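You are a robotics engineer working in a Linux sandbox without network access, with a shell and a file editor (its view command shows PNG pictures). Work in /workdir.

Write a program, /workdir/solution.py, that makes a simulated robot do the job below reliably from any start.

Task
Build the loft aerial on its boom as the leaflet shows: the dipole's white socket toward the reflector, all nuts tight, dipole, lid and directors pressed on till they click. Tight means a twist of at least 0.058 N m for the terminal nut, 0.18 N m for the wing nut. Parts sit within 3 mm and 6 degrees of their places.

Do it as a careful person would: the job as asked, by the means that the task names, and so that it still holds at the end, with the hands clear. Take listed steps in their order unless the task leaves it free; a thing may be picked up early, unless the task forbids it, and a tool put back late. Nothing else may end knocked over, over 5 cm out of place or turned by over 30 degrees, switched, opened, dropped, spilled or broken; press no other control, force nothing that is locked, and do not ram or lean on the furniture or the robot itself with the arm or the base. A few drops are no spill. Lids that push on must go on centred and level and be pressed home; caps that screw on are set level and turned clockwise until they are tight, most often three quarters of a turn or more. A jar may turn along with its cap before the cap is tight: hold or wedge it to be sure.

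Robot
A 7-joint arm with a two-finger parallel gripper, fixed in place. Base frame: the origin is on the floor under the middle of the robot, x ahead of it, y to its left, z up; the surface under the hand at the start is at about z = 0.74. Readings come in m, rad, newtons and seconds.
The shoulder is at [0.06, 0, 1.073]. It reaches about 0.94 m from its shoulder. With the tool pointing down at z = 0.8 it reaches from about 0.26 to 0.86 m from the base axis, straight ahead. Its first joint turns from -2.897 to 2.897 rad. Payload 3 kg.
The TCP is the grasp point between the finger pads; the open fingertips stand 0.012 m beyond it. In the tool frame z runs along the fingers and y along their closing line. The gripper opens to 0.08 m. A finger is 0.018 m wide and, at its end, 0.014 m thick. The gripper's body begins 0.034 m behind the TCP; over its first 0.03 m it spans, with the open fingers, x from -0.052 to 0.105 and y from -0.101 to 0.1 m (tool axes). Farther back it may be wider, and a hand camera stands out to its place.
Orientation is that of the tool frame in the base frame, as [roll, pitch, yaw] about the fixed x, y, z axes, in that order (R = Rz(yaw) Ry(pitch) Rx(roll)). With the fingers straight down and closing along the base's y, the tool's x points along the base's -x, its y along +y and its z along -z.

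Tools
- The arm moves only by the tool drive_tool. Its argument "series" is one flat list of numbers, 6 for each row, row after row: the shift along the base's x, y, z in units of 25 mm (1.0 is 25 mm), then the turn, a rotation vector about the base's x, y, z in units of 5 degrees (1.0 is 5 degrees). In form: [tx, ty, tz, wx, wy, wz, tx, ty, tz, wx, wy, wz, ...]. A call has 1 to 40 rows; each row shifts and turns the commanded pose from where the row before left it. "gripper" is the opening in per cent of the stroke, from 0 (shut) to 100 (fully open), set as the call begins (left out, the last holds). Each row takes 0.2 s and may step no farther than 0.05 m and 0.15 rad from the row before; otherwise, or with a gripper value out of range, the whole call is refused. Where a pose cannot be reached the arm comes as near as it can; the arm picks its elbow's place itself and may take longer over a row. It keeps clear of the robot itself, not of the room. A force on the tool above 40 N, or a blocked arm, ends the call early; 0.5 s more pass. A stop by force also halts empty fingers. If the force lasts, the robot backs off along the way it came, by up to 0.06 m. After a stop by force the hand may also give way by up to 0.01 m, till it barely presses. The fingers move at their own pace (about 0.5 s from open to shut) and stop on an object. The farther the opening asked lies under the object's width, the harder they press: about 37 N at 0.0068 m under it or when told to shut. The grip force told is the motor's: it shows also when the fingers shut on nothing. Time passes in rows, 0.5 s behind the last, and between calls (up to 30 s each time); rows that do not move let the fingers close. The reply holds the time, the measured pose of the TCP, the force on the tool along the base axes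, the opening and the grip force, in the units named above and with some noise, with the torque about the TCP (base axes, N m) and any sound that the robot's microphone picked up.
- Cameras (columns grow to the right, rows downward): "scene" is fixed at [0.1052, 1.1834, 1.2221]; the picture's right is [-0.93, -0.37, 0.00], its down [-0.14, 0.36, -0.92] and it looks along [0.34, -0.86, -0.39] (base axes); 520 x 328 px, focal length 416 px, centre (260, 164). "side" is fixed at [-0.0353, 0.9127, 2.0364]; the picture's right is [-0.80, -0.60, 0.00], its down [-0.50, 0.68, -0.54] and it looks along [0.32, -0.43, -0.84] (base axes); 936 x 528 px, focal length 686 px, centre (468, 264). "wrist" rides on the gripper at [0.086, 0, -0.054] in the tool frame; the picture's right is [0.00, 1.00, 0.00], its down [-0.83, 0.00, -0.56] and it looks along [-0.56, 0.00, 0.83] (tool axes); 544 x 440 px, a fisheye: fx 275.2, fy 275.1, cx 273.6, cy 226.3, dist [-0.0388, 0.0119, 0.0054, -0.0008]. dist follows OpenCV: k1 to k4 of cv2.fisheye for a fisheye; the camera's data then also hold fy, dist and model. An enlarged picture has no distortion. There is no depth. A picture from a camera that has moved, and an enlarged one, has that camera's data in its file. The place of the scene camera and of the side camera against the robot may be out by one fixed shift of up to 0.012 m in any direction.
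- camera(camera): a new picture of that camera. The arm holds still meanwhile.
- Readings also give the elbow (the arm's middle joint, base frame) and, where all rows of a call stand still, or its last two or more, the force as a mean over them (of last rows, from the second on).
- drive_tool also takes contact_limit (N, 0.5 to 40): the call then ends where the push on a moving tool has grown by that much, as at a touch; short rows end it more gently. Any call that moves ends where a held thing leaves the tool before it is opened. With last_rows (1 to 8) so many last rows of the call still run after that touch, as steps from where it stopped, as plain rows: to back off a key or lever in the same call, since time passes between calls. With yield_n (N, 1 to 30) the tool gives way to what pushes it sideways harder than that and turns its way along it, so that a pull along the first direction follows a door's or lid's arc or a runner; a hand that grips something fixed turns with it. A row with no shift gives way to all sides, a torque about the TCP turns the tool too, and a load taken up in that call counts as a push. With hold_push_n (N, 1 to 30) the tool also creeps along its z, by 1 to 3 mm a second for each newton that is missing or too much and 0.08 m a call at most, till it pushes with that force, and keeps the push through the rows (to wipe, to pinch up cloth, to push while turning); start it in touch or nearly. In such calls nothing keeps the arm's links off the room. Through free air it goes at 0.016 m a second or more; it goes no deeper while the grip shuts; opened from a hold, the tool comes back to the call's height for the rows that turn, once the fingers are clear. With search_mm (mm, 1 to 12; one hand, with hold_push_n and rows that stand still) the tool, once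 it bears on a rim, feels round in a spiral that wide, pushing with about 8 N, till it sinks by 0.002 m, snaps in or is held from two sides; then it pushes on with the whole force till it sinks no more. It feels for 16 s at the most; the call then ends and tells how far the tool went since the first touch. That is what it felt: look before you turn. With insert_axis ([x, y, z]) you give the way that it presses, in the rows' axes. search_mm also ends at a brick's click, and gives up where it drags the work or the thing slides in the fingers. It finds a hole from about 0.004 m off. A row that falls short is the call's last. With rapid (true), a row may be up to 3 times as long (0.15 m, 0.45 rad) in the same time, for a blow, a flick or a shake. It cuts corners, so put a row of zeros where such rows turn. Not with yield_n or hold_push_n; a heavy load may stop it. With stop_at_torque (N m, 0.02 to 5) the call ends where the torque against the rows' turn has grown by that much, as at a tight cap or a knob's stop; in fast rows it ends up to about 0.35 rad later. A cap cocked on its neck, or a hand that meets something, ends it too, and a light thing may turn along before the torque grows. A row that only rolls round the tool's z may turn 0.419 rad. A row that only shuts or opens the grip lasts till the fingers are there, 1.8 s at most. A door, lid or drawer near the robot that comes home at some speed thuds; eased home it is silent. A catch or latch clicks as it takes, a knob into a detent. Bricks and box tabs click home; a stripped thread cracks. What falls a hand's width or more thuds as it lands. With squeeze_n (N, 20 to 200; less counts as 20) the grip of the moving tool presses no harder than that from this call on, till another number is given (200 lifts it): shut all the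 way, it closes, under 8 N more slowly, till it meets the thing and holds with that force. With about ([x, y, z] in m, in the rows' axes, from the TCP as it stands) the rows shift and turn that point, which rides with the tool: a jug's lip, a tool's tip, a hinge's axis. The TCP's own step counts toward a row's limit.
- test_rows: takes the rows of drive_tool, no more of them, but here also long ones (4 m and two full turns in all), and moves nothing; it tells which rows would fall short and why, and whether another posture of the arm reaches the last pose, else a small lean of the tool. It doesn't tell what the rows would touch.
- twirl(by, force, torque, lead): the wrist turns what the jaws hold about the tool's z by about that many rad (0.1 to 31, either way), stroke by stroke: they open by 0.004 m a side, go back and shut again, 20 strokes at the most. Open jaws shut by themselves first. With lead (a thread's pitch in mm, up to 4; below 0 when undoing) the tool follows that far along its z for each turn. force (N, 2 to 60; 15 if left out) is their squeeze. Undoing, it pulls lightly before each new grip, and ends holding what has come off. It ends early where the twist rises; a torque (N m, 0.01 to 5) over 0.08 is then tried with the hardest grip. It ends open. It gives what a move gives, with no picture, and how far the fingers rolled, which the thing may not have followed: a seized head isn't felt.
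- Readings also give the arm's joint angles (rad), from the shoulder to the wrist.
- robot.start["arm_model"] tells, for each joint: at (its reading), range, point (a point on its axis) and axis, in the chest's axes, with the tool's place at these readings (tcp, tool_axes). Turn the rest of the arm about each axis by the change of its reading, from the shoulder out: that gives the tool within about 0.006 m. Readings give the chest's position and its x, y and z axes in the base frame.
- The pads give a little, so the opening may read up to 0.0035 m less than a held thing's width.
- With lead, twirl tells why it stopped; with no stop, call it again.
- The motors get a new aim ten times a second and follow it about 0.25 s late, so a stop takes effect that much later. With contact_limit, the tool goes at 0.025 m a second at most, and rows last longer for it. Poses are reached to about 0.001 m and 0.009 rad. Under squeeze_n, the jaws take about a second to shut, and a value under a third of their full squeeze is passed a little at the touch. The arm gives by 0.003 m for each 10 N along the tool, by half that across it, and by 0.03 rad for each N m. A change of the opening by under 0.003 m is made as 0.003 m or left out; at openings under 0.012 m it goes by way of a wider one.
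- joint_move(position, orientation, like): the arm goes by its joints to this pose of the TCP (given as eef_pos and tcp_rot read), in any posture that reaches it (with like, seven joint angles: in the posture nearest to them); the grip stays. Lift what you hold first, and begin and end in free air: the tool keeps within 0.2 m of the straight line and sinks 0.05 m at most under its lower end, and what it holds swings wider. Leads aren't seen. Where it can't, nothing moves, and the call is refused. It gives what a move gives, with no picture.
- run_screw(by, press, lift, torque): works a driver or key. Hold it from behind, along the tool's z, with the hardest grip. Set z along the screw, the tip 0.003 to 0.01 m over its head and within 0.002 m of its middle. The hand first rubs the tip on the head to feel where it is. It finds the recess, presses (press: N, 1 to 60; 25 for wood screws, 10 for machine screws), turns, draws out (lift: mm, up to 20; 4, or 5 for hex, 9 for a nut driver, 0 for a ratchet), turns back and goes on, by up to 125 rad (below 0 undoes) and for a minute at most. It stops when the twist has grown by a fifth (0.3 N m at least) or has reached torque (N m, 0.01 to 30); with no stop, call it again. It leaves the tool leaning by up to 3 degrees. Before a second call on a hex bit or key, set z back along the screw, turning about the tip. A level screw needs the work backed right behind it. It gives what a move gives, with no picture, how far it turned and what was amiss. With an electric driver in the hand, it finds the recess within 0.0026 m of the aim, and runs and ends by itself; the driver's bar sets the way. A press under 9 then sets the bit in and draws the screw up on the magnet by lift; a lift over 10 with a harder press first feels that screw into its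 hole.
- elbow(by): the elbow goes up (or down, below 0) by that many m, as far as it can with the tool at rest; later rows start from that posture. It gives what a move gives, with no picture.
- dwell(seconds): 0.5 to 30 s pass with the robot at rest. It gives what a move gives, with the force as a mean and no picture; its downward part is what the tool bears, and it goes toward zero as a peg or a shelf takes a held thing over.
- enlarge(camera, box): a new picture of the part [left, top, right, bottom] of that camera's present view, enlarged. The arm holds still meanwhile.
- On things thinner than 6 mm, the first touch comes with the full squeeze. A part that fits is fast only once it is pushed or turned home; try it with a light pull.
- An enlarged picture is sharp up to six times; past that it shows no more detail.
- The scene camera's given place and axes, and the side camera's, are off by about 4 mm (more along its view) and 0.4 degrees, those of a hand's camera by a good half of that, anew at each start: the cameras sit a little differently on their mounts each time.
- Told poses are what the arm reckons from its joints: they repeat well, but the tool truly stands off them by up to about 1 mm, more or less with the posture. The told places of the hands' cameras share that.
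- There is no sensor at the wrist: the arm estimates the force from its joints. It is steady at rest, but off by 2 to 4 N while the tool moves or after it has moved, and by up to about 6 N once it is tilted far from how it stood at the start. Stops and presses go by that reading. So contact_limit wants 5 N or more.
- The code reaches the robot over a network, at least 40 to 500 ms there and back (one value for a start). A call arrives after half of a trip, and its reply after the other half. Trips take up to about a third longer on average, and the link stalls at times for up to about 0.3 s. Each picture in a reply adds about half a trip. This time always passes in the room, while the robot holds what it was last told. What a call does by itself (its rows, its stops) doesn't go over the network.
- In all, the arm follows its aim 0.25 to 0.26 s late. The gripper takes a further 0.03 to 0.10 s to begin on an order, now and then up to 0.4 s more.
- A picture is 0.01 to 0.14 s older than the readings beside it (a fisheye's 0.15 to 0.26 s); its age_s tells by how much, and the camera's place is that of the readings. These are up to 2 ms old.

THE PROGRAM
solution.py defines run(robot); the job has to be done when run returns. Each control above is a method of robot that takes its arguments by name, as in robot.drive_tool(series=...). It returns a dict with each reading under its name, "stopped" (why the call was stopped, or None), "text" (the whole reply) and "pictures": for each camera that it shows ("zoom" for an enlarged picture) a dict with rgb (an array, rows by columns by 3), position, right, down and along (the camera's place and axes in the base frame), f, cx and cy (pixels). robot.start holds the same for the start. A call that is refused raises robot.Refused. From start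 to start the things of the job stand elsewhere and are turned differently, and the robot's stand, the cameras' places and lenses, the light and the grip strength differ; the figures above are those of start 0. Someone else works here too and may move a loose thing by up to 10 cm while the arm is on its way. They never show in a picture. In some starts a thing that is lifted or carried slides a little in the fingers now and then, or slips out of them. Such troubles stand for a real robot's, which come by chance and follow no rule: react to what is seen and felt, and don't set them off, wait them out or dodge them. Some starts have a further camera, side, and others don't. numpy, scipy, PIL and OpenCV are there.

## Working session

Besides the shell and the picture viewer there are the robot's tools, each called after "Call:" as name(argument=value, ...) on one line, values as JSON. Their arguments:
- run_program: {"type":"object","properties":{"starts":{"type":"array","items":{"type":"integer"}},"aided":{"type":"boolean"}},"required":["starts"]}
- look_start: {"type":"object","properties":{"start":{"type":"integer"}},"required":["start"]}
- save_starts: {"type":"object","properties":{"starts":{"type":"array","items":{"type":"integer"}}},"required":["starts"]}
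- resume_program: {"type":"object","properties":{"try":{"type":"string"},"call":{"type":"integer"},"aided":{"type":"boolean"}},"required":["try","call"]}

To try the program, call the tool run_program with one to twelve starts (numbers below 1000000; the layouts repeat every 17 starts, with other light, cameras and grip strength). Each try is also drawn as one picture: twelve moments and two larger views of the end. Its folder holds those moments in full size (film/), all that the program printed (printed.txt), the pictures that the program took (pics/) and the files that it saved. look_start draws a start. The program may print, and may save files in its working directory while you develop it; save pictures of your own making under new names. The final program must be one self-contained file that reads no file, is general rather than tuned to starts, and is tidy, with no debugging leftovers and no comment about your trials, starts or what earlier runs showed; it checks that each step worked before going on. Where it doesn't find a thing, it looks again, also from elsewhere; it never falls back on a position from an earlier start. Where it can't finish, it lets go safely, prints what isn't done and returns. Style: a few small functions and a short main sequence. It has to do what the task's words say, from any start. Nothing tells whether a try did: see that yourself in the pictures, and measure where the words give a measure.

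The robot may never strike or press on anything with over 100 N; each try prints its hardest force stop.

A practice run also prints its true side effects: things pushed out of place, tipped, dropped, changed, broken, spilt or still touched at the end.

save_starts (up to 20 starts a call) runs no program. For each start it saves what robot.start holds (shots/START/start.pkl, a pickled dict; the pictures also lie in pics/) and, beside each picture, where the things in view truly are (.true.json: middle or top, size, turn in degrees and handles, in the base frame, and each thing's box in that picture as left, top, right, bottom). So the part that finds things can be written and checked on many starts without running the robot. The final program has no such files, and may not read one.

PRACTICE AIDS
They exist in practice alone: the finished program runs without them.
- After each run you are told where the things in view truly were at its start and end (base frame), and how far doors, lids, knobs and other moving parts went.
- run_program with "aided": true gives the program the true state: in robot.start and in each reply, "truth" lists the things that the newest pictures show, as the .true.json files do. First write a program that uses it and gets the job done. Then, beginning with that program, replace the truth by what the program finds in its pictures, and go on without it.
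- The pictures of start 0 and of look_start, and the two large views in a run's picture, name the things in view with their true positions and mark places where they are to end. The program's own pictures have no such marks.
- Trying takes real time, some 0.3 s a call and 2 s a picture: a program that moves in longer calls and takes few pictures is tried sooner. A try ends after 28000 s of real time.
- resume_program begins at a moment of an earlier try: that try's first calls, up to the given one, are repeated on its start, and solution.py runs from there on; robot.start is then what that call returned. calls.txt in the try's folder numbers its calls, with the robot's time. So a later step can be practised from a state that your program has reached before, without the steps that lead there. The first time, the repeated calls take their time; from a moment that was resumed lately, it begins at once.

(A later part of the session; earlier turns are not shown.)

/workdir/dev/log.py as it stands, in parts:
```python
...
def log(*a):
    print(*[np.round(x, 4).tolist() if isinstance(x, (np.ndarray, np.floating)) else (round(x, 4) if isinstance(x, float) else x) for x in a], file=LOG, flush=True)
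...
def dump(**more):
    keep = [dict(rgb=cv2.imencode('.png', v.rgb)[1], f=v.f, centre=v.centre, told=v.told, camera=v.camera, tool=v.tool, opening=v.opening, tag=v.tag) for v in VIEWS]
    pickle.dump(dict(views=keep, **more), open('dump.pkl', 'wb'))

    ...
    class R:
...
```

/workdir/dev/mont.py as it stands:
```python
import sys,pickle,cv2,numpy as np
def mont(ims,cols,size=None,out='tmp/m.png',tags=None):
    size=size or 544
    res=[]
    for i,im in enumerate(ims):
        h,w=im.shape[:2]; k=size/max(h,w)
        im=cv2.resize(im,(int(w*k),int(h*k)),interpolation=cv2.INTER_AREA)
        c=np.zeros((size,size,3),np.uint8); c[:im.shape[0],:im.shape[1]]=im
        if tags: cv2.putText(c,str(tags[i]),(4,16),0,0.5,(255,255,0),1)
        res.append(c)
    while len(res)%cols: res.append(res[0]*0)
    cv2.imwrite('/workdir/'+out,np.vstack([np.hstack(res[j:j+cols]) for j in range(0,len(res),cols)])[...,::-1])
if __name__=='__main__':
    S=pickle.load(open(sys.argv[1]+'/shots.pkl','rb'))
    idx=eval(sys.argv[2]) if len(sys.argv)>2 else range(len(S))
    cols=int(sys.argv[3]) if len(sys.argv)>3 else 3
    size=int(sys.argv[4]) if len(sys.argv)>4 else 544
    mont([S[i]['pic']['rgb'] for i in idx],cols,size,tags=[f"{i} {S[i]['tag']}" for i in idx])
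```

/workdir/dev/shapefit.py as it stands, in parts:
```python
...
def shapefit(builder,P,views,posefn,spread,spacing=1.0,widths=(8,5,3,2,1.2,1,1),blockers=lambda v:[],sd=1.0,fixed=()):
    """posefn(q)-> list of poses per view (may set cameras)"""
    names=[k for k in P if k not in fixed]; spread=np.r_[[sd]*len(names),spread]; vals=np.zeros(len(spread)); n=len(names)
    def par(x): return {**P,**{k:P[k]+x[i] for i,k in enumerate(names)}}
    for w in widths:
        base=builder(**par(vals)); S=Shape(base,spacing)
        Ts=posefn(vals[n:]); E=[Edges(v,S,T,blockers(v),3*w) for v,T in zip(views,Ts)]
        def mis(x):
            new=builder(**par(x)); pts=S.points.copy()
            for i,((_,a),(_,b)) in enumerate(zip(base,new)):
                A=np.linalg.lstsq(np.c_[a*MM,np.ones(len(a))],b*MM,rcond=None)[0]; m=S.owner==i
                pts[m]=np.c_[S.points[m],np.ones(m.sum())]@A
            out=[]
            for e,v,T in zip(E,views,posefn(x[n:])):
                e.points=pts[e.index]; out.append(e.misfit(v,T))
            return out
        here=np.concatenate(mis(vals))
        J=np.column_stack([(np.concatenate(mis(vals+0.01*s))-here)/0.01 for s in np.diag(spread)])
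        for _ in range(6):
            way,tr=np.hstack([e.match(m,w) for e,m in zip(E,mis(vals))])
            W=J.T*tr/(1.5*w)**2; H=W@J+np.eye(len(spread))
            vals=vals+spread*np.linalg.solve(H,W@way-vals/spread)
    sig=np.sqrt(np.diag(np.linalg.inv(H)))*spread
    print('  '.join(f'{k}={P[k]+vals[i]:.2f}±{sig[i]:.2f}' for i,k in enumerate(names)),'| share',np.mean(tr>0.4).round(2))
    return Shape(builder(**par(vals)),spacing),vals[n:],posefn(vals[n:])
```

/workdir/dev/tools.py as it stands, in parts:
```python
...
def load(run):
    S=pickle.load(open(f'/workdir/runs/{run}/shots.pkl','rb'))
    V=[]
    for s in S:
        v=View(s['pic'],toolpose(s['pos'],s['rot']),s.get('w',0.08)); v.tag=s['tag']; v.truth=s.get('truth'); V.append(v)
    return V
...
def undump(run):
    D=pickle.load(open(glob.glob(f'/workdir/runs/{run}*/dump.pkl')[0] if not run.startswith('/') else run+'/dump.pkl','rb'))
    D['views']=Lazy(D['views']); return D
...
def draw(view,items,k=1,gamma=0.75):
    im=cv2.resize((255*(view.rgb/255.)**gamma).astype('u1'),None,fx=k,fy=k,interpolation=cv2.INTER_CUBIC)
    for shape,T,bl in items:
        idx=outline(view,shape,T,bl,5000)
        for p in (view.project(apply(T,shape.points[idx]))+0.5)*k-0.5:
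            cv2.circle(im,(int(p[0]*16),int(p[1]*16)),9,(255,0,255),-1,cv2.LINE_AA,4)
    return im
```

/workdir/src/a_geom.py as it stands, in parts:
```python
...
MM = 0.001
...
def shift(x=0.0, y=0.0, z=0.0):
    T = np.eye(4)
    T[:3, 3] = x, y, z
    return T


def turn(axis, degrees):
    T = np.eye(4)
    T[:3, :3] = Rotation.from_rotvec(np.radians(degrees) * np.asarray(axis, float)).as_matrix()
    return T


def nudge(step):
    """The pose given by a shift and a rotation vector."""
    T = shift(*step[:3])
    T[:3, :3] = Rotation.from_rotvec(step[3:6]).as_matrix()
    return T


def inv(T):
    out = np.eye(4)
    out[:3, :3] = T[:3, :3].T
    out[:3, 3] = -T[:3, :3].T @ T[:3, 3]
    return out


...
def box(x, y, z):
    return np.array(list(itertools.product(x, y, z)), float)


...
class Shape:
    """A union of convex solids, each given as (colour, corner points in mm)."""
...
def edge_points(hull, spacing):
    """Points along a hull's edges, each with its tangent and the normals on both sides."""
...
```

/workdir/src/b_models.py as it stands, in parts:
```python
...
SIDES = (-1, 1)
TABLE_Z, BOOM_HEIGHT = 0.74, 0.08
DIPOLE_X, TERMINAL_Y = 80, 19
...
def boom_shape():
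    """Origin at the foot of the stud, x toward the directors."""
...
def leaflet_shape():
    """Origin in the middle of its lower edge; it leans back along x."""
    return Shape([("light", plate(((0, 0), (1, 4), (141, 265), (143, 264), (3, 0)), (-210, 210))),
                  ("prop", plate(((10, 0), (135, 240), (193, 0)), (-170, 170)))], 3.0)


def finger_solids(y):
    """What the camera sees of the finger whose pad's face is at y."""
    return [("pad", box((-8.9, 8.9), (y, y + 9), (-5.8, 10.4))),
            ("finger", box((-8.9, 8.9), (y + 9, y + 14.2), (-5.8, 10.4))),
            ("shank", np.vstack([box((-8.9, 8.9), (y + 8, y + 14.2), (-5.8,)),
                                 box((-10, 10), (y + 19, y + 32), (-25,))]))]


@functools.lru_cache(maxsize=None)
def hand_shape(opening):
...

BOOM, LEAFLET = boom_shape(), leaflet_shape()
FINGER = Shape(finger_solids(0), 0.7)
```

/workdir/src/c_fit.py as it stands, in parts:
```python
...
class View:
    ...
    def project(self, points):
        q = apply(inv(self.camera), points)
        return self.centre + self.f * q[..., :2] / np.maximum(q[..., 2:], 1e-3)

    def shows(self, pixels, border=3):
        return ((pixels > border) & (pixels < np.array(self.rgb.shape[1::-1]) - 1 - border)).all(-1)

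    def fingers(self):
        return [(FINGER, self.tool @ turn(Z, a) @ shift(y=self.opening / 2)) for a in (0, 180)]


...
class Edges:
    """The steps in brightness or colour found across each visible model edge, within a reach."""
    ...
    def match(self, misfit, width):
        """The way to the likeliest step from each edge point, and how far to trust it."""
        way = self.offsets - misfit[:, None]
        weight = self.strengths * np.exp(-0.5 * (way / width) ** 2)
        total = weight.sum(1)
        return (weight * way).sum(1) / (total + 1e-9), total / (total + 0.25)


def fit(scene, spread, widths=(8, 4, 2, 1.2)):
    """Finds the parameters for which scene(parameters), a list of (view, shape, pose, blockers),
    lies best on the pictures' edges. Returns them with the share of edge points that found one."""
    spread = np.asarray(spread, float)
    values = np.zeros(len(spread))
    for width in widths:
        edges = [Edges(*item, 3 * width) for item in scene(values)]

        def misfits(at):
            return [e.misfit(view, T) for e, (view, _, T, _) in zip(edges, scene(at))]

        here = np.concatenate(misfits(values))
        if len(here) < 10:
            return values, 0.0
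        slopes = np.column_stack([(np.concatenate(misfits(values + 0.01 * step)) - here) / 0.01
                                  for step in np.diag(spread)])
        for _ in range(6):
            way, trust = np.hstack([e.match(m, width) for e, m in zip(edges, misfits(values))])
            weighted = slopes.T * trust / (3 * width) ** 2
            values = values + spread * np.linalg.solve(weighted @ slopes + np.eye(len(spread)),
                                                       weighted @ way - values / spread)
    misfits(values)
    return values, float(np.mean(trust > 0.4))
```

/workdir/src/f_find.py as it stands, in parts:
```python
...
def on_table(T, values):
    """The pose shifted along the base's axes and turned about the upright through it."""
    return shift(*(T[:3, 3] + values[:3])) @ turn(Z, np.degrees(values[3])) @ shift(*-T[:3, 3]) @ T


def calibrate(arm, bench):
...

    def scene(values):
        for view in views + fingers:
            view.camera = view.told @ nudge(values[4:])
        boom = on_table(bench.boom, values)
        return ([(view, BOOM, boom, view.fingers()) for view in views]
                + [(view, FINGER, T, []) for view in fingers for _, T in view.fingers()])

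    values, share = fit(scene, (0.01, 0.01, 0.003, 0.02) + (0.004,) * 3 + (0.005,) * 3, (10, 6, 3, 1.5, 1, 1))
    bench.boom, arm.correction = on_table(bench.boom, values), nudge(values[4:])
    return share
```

View /workdir/tmp/m.png

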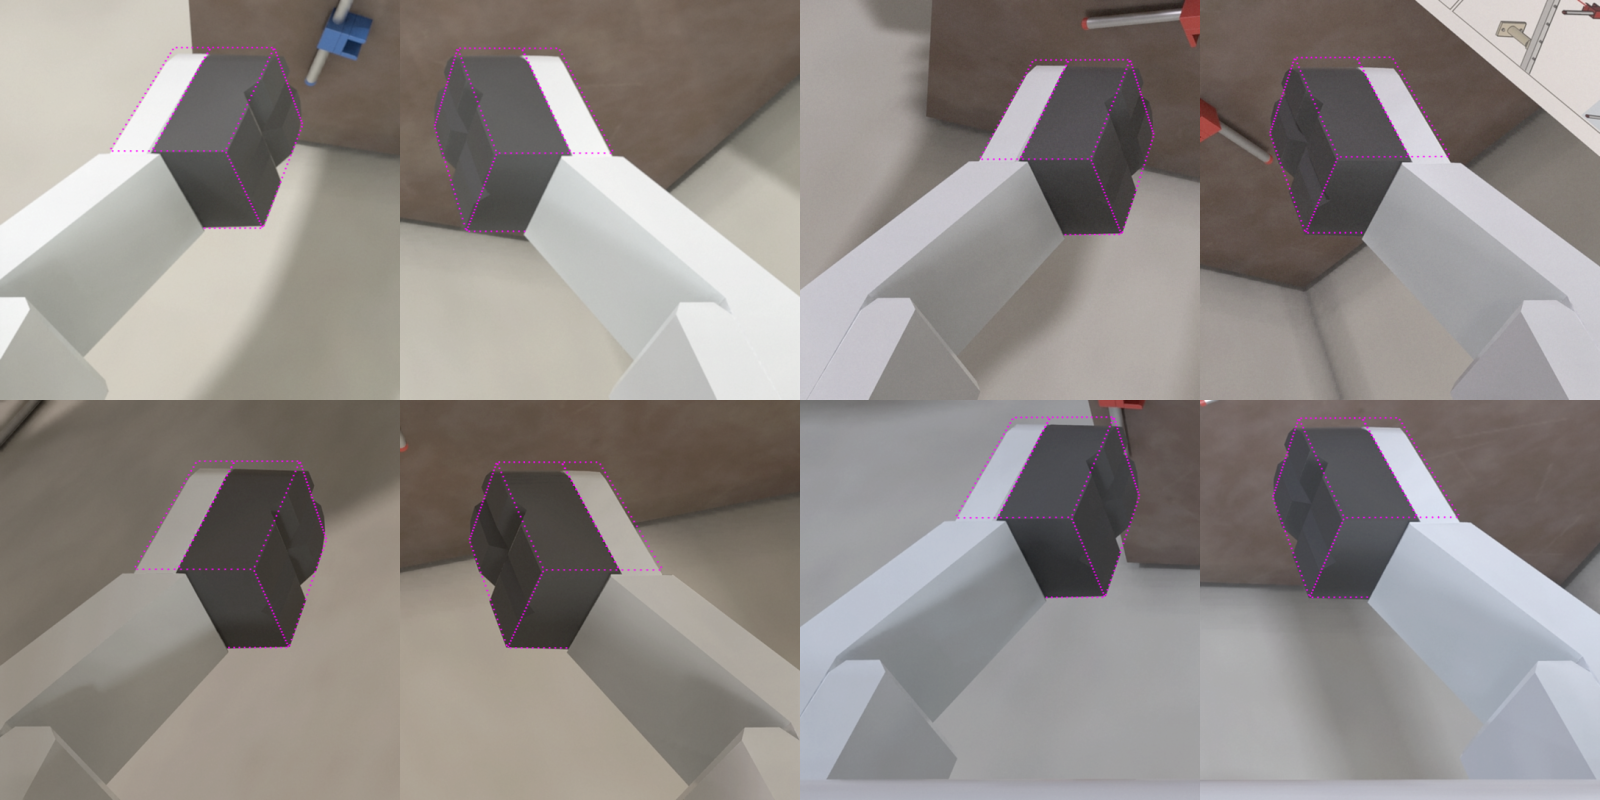

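```bash
cd /workdir && cat > dev/fing2.py <<'E'
exec(open('/workdir/dev/shapefit.py').read())
vs=[];Ts=[];who=[]
for k,n in enumerate(range(204,221)):
    D=undump(f'01?_start{n}'); V=D['views']; n0=D['n0']; b,C=pickle.load(open(f'tmp/cal{n}.pkl','rb'))
    for v,j in zip(V[n0+6:n0+8],(1,0)):
        v.camera=v.told@C; vs.append(v); Ts.append(v.fingers()[j][1]); who.append(k)
def fing(hx,hb,z0,z1,t,t2,y0,t0):
    return [("pad", box((-hb, hx), (y0, t), (z0, z1))),("finger", box((-hb, hx), (t, t2), (z0, z1))),
            ("shank", np.vstack([box((-hb, hx), (t0, t2), (z0,)), box((-10, 10), (19, 32), (-25,))]))]
def posefn(p): return [v.tool@shift(*p[3*k:3*k+3])@inv(v.tool)@T for v,T,k in zip(vs,Ts,who)]
S,q,P=shapefit(fing,dict(hx=8.6,hb=8.9,z0=-6.9,z1=8.0,t=9,t2=14.2,y0=0.3,t0=8),vs,posefn,[.0003]*51,0.5,widths=(8,5,3,2,1.2,1,1),sd=2,fixed=('t0',))
q=q.reshape(-1,3)*1000; print(q.T.round(1),q.mean(0),q.std(0))
ims=[draw(vs[i],[(S,P[i],[])],k=2)[60:760,200:900] for i in (6,7,16,17,22,25)]
mont(ims,3,560)
E
python3 dev/fing2.py
```

```text
Traceback (most recent call last):
  File "/workdir/dev/fing2.py", line 11, in <module>
    S,q,P=shapefit(fing,dict(hx=8.6,hb=8.9,z0=-6.9,z1=8.0,t=9,t2=14.2,y0=0.3,t0=8),vs,posefn,[.0003]*51,0.5,widths=(8,5,3,2,1.2,1,1),sd=2,fixed=('t0',))
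          ~~~~~~~~^^^^^^^^^^^^^^^^^^^^^^^^^^^^^^^^^^^^^^^^^^^^^^^^^^^^^^^^^^^^^^^^^^^^^^^^^^^^^^^^^^^^^^^^^^^^^^^^^^^^^^^^^^^^^^^^^^^^^^^^^^^^^^^^^^^^^^
  File "<string>", line 18, in shapefit
  File "<string>", line 12, in mis
AttributeError: 'Shape' object has no attribute 'owner'
```

View /workdir/tmp/m.png

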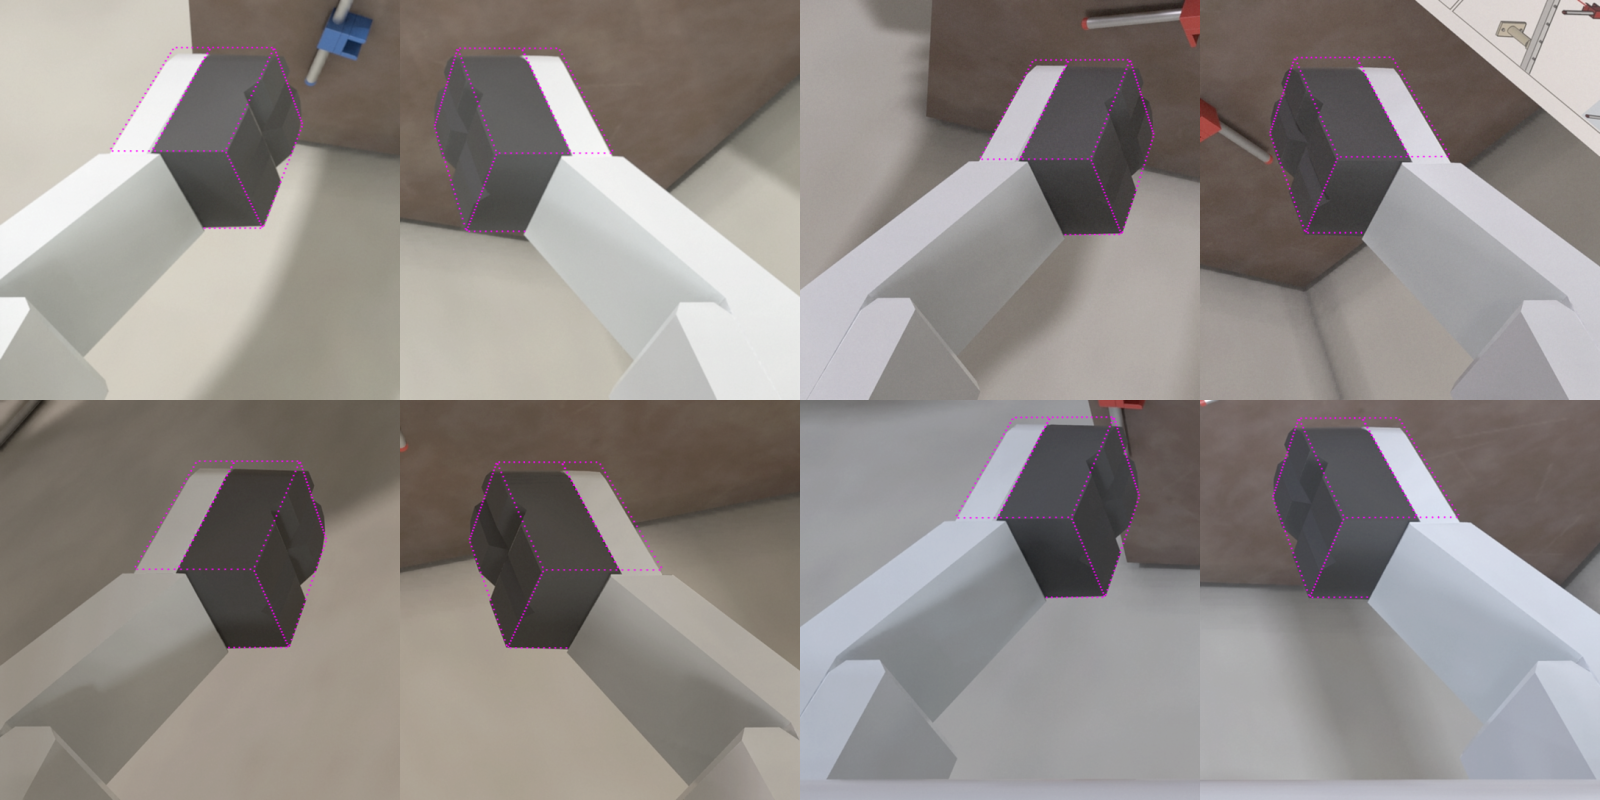

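```bash
cd /workdir && python3 - <<'E'
s=open('dev/shapefit.py').read()
s=s.replace("S=Shape(base,spacing)\n","S=Shape(base,spacing); S.owner=np.concatenate([np.full(len(edge_points(ConvexHull(p*MM),spacing*MM)),i) for i,(_,p) in enumerate(base)])\n")
open('dev/shapefit.py','w').write(s)
s=open('dev/fing2.py').read()
s=s.replace('hx,hb,z0','hx,z0').replace('-hb','-hx').replace('hx=8.6,hb=8.9','hx=8.7')
open('dev/fing2.py','w').write(s)
E
python3 dev/fing2.py
```

```text
hx=8.65±0.01  z0=-7.46±0.08  z1=7.52±0.09  t=9.13±0.04  t2=13.96±0.05  y0=-0.33±0.03 | share 0.63
[[ 0.6 -0.9  0.1  1.1 -0.2 -0.1 -0.2 -0.4 -0.3 -0.   0.1 -0.4  0.7  0.4  0.3  0.3 -1.2]
 [ 0.6  0.8  0.6  0.2  0.4  1.  -0.4  0.2 -0.4 -0.6  0.9 -0.8 -0.8  0.5  0.1 -0.6  0.2]
 [ 0.  -0.1 -0.  -0.3 -0.1 -0.3 -0.2  0.1 -0.2 -0.3  0.2  1.   0.5 -0.6  0.   0.2 -0.1]] [-0.0012  0.1263 -0.0014] [0.5493 0.5835 0.3497]
```

View /workdir/tmp/m.png

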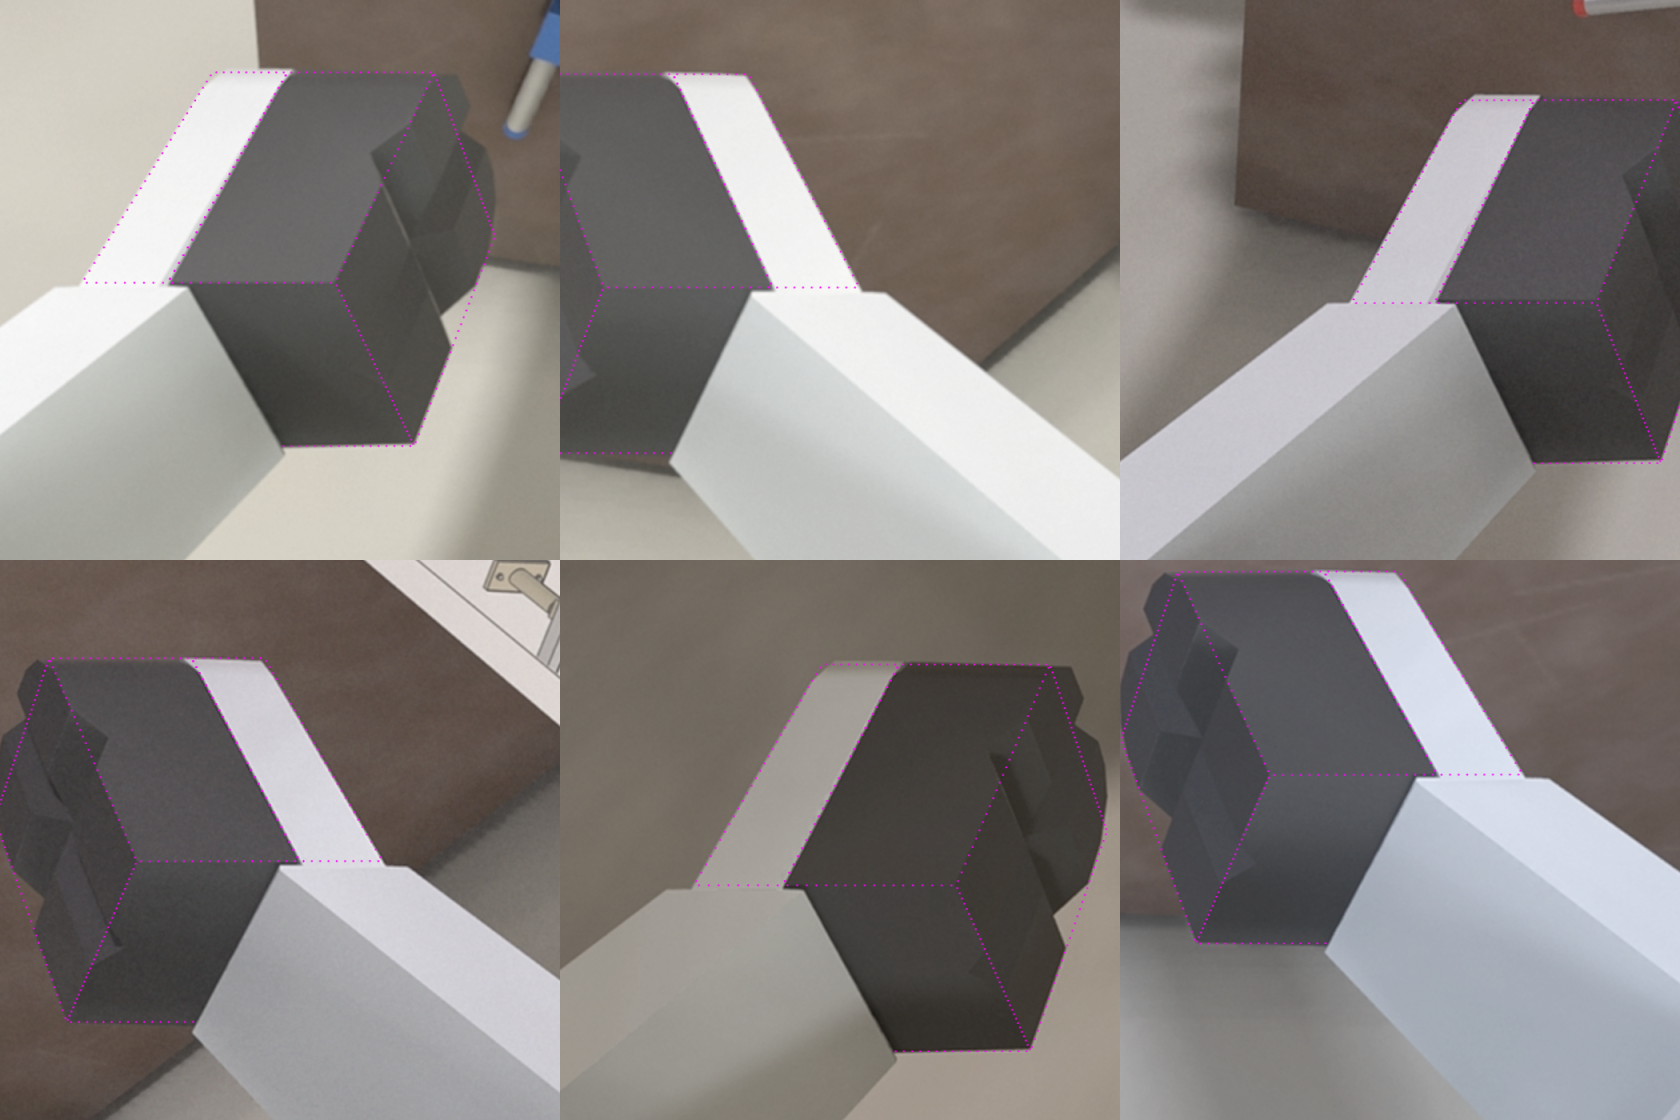

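```bash
cd /workdir && python3 - <<'E'
s=open('src/b_models.py').read()
i=s.index('def finger_solids'); j=s.index('@functools')
s=s[:i]+'''def finger_shape():
    """What the camera sees of a finger, with its pad's face at y = 0."""
    return Shape([("pad", box((-8.65, 8.65), (-0.3, 9.1), (-7.5, 7.5))),
                  ("finger", box((-8.65, 8.65), (9.1, 14), (-7.5, 7.5))),
                  ("shank", np.vstack([box((-8.65, 8.65), (8, 15), (-7.5,)), box((-10, 10), (19, 33), (-27,))]))], 0.4)


'''+s[j:]
s=s.replace("BOOM, LEAFLET = boom_shape(), leaflet_shape()\nFINGER = Shape(finger_solids(0), 0.7)","BOOM, LEAFLET, FINGER = boom_shape(), leaflet_shape(), finger_shape()")
open('src/b_models.py','w').write(s)
E
cat > dev/cal7.py <<'E'
exec(open('/workdir/dev/tools.py').read())
def rms(items):
    W=[];
    for it in items:
        e=Edges(*it,3); w,t=e.match(np.zeros(len(e.index)),1.0); W.append(w[t>0.5]/it[0].f*1000)
    return np.sqrt(np.mean(np.concatenate(W)**2))
for n in range(204,221):
    D=undump(f'01?_start{n}'); V=D['views']; n0=D['n0']; B,C=pickle.load(open(f'tmp/cal{n}.pkl','rb'))
    views=V[n0:n0+6]; fingers=V[n0+6:n0+8]
    def scene(p):
        for v in views+fingers: v.camera=v.told@C@nudge(p[4:10])
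        boom=on_table(B,p)
        return [(v,BOOM,boom,v.fingers()) for v in views]+[(v,FINGER,T,[]) for v in fingers for _,T in v.fingers()]
    r0=rms(scene(np.zeros(10))[:6]); f0=rms(scene(np.zeros(10))[6:])
    p,s=fit(scene,(0.01,0.01,0.002,0.02)+(0.004,)*3+(0.005,)*3,(10,6,3,1.5,1,1))
    print(n,round(s,2),(p*1000).round(1),'boom rms',r0.round(3),rms(scene(p)[:6]).round(3),'finger',f0.round(3),rms(scene(p)[6:]).round(3))
E
python3 dev/cal7.py
```

```text
204 0.87 [-0.   0.   0.2  0.  -0.8  0.8  0.1  2.2  2.4  0.8] boom rms 0.7 0.775 finger 1.037 0.61
205 0.85 [ 0.   0.  -0.4  0.  -1.  -1.1 -0.3 -3.5  2.9  1.2] boom rms 0.941 0.967 finger 0.746 0.67
206 0.82 [-0.   0.  -0.   0.  -0.8  0.1  0.   0.5  2.4  1.1] boom rms 1.038 1.015 finger 0.823 0.584
207 0.81 [-0.  -0.   0.1  0.1 -0.3  1.2  0.6  4.2  0.9  0. ] boom rms 0.778 0.815 finger 0.73 0.537
208 0.84 [ 0.   0.  -0.5 -0.1 -0.5 -0.4  0.2 -0.5  1.4  1.5] boom rms 1.138 1.131 finger 0.949 0.719
209 0.87 [-0.   0.  -0.2  0.  -1.3 -0.3  0.1 -0.5  3.9  1.7] boom rms 0.785 0.815 finger 0.822 0.691
210 0.86 [ 0.  -0.  -0.2 -0.   0.5 -0.3  0.  -0.6 -1.6 -0.6] boom rms 0.728 0.713 finger 0.866 0.665
211 0.85 [ 0.  -0.  -0.1  0.  -0.3 -0.4 -0.2 -1.4  1.   0.3] boom rms 0.938 0.939 finger 0.869 0.614
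212 0.89 [ 0.  -0.  -0.2  0.1  0.5 -0.5 -0.1 -1.2 -1.3 -1.1] boom rms 1.19 1.195 finger 1.197 0.587
213 0.84 [ 0.  -0.  -0.4 -0.   0.8 -0.2  0.3 -0.1 -2.4 -0.9] boom rms 0.765 0.774 finger 0.936 0.639
214 0.85 [-0.  -0.   0.5  0.  -1.2  0.3 -0.3  0.4  3.6  1.4] boom rms 0.859 0.859 finger 0.931 0.593
215 0.84 [ 0.  -0.   1.  -0.   1.   0.2 -1.1 -1.4 -3.  -1.2] boom rms 0.917 0.958 finger 0.907 0.683
216 0.86 [ 0.  -0.   0.6 -0.1  1.   1.1 -0.1  2.9 -3.1 -1. ] boom rms 0.819 0.912 finger 0.894 0.644
217 0.81 [-0.   0.  -0.4  0.1 -0.8  0.2  0.6  1.7  2.3  0.6] boom rms 0.92 0.941 finger 0.853 0.575
218 0.85 [-0.  -0.   0.1  0.  -0.1  0.4  0.1  1.2  0.3 -0.1] boom rms 0.858 0.869 finger 1.189 0.602
219 0.86 [-0.  -0.   0.3  0.   0.7  0.5 -0.1  1.2 -2.  -1.2] boom rms 0.923 0.942 finger 1.012 0.521
220 0.85 [ 0.  -0.  -0.5 -0.  -0.3 -1.4 -0.5 -4.2  0.9  0.4] boom rms 0.814 0.876 finger 0.885 0.578
```

```bash
cd /workdir && python3 - <<'E'
s=open('src/f_find.py').read()
i=s.index('    def scene(values):')
s=s[:i]+'''    def scene(values):
        for view in views + fingers:
            view.camera = view.told @ nudge(values[4:])
        boom = on_table(bench.boom, values)
        return ([(view, BOOM, boom, view.fingers()) for view in views]
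                + [(view, FINGER, T, []) for view in fingers for _, T in view.fingers()])

    spread = (0.01, 0.01, 0.00015, 0.02) + (0.004,) * 3 + (0.005,) * 3
    values, _ = fit(lambda values: scene(values)[:len(views)], spread, (10, 6, 3, 1.5))
    values, share = fit(scene, spread, (6, 3, 1.5, 1, 1), values)
    bench.boom, arm.correction = on_table(bench.boom, values), nudge(values[4:])
    return share
'''
open('src/f_find.py','w').write(s)
s=open('src/c_fit.py').read()
s=s.replace('widths=(8, 4, 2, 1.2)):','widths=(8, 4, 2, 1.2), start=0.0):').replace('values = np.zeros(len(spread))','values = np.zeros(len(spread)) + start')
open('src/c_fit.py','w').write(s)
s=open('src/b_models.py').read()
s=s.replace('0.74, 0.08','0.7404, 0.08')
open('src/b_models.py','w').write(s)
E
cat > dev/recal.py <<'E'
exec(open('/workdir/dev/tools.py').read())
for n in range(204,221):
    D=undump(f'01?_start{n}'); V=D['views']; n0=D['n0']; B=D['b0'].copy(); B[2,3]=0.8204
    views=V[n0:n0+6]; fingers=V[n0+6:n0+8]
    def scene(p):
        for v in views+fingers: v.camera=v.told@nudge(p[4:10])
        boom=on_table(B,p)
        return [(v,BOOM,boom,v.fingers()) for v in views]+[(v,FINGER,T,[]) for v in fingers for _,T in v.fingers()]
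    spread = (0.01, 0.01, 0.00015, 0.02) + (0.004,) * 3 + (0.005,) * 3
    p,_=fit(lambda p:scene(p)[:6],spread,(10,6,3,1.5)); p,s=fit(scene,spread,(6,3,1.5,1,1),p)
    print(n,round(s,2),round(p[2]*1000,2),end='; ')
    pickle.dump((on_table(B,p),nudge(p[4:])),open(f'tmp/cal{n}.pkl','wb'))
E
python3 dev/recal.py
cat >> dev/tools.py <<'E'
def data(n):
    D=undump(f'01[0-2]_start{n}'); D['boom'],C=pickle.load(open(f'/workdir/tmp/cal{n}.pkl','rb'))
    for s in D['views'].raw: s['camera']=s['told']@C
    return D
E
cat > dev/col.py <<'E'
exec(open('/workdir/dev/tools.py').read())
col={'long':(255,0,0),'medium':(255,255,0),'short':(60,60,255),'matching':(0,255,0),'terminal':(255,128,0),'wing':(255,128,255),'junction':(255,255,255),'folded':(0,255,255),'reflector':(160,160,255),'table':(150,110,80)}
P=np.zeros((700,1400,3),'u1')
def lg(rgb): return np.log(rgb+8.)
for n in range(204,221):
    D=data(n); V=D['views']; n0=D['n0']
    ref=np.median(np.vstack([V[i].smooth[::8,::8].reshape(-1,3) for i in range(n0,n0+6)]),0); print(n,ref.round(),(lg(ref)-lg(ref)[1])[[0,2]].round(2),end='; ')
    rng=np.random.default_rng(0)
    for i in range(D['n1']+6,len(V)):
        v=V[i]; x=v.tag; k=x['name'].split()[0]; c=np.array(x['centre']); R=turn(Z,x['yaw'])[:3,:3]
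        if k=='reflector': pts=c+(np.c_[rng.uniform(-26,-6,60),rng.choice([-1,1],60)*rng.uniform(20,110,60),np.full(60,-43)]/1000)@R.T
        elif k=='junction': pts=c+(np.c_[rng.uniform(-20,20,60),rng.uniform(-30,30,60),np.full(60,15)]/1000)@R.T
        elif k=='folded': pts=c+(np.c_[rng.uniform(-10,25,60),rng.uniform(-14,14,60),np.full(60,9)]/1000)@R.T
        elif k=='matching': pts=c+(np.c_[rng.choice([-1,1],60)*rng.uniform(10,14,60),rng.uniform(-25,25,60),np.full(60,-6)]/1000)@R.T
        elif k in('wing','terminal'): pts=c+rng.uniform(-3,3,(60,3))/1000+(R@[0,0.004,0] if k=='wing' else 0)
        else: pts=c+rng.uniform(-3,3,(60,3))/1000
        for kk,px in ((k,v.project(pts)),('table',v.project(c+rng.normal(0,0.04,(25,3))*[1,1,0]))):
            px=px[v.shows(px)].astype(int); l=lg(v.smooth[px[:,1],px[:,0]])-lg(ref)
            for r,g,b in l:
                cv2.circle(P,(int(350+(r-g)*220),int(350-(b-g)*220)),1,col[kk],-1)
                cv2.circle(P,(int(1050+(b-r)*220),int(450-(r+g+b)/3*220)),1,col[kk],-1)
for a in np.arange(-1.5,1.6,0.25):
    for o in (350,1050): cv2.line(P,(int(o+a*220),0),(int(o+a*220),700),(60,60,60) if a else (120,120,120))
    cv2.line(P,(0,int(350+a*220)),(700,int(350+a*220)),(60,60,60) if a else (120,120,120)); cv2.line(P,(700,int(450+a*220)),(1400,int(450+a*220)),(60,60,60) if a else (120,120,120))
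cv2.imwrite('tmp/m.png',P[...,::-1])
E
python3 dev/col.py
```

```text
204 0.87 0.1; 205 0.85 -0.03; 206 0.82 0.0; 207 0.81 -0.03; 208 0.84 -0.02; 209 0.87 -0.06; 210 0.86 -0.05; 211 0.85 -0.0; 212 0.89 -0.13; 213 0.84 -0.07; 214 0.85 0.07; 215 0.84 0.12; 216 0.86 0.1; 217 0.81 -0.09; 218 0.85 0.01; 219 0.86 0.1; 220 0.85 -0.07; 204 [97. 86. 79.] [ 0.11 -0.08]; 205 [108.  98.  91.] [ 0.09 -0.07]; 206 [102.  85.  77.] [ 0.16 -0.09]; 207 [103.  90.  80.] [ 0.12 -0.11]; 208 [103.  90.  82.] [ 0.13 -0.08]; 209 [108.  96.  92.] [ 0.11 -0.04]; 210 [105.  93.  83.] [ 0.11 -0.11]; 211 [96. 82. 77.] [ 0.15 -0.06]; 212 [96. 82. 75.] [ 0.15 -0.07]; 213 [95. 88. 87.] [ 0.07 -0.01]; 214 [89. 76. 68.] [ 0.14 -0.1 ]; 215 [98. 82. 70.] [ 0.17 -0.14]; 216 [114. 101.  99.] [ 0.11 -0.02]; 217 [106.  89.  75.] [ 0.17 -0.15]; 218 [100.  84.  75.] [ 0.16 -0.11]; 219 [93. 79. 76.] [ 0.15 -0.03]; 220 [110.  94.  82.] [ 0.15 -0.12]; 
```

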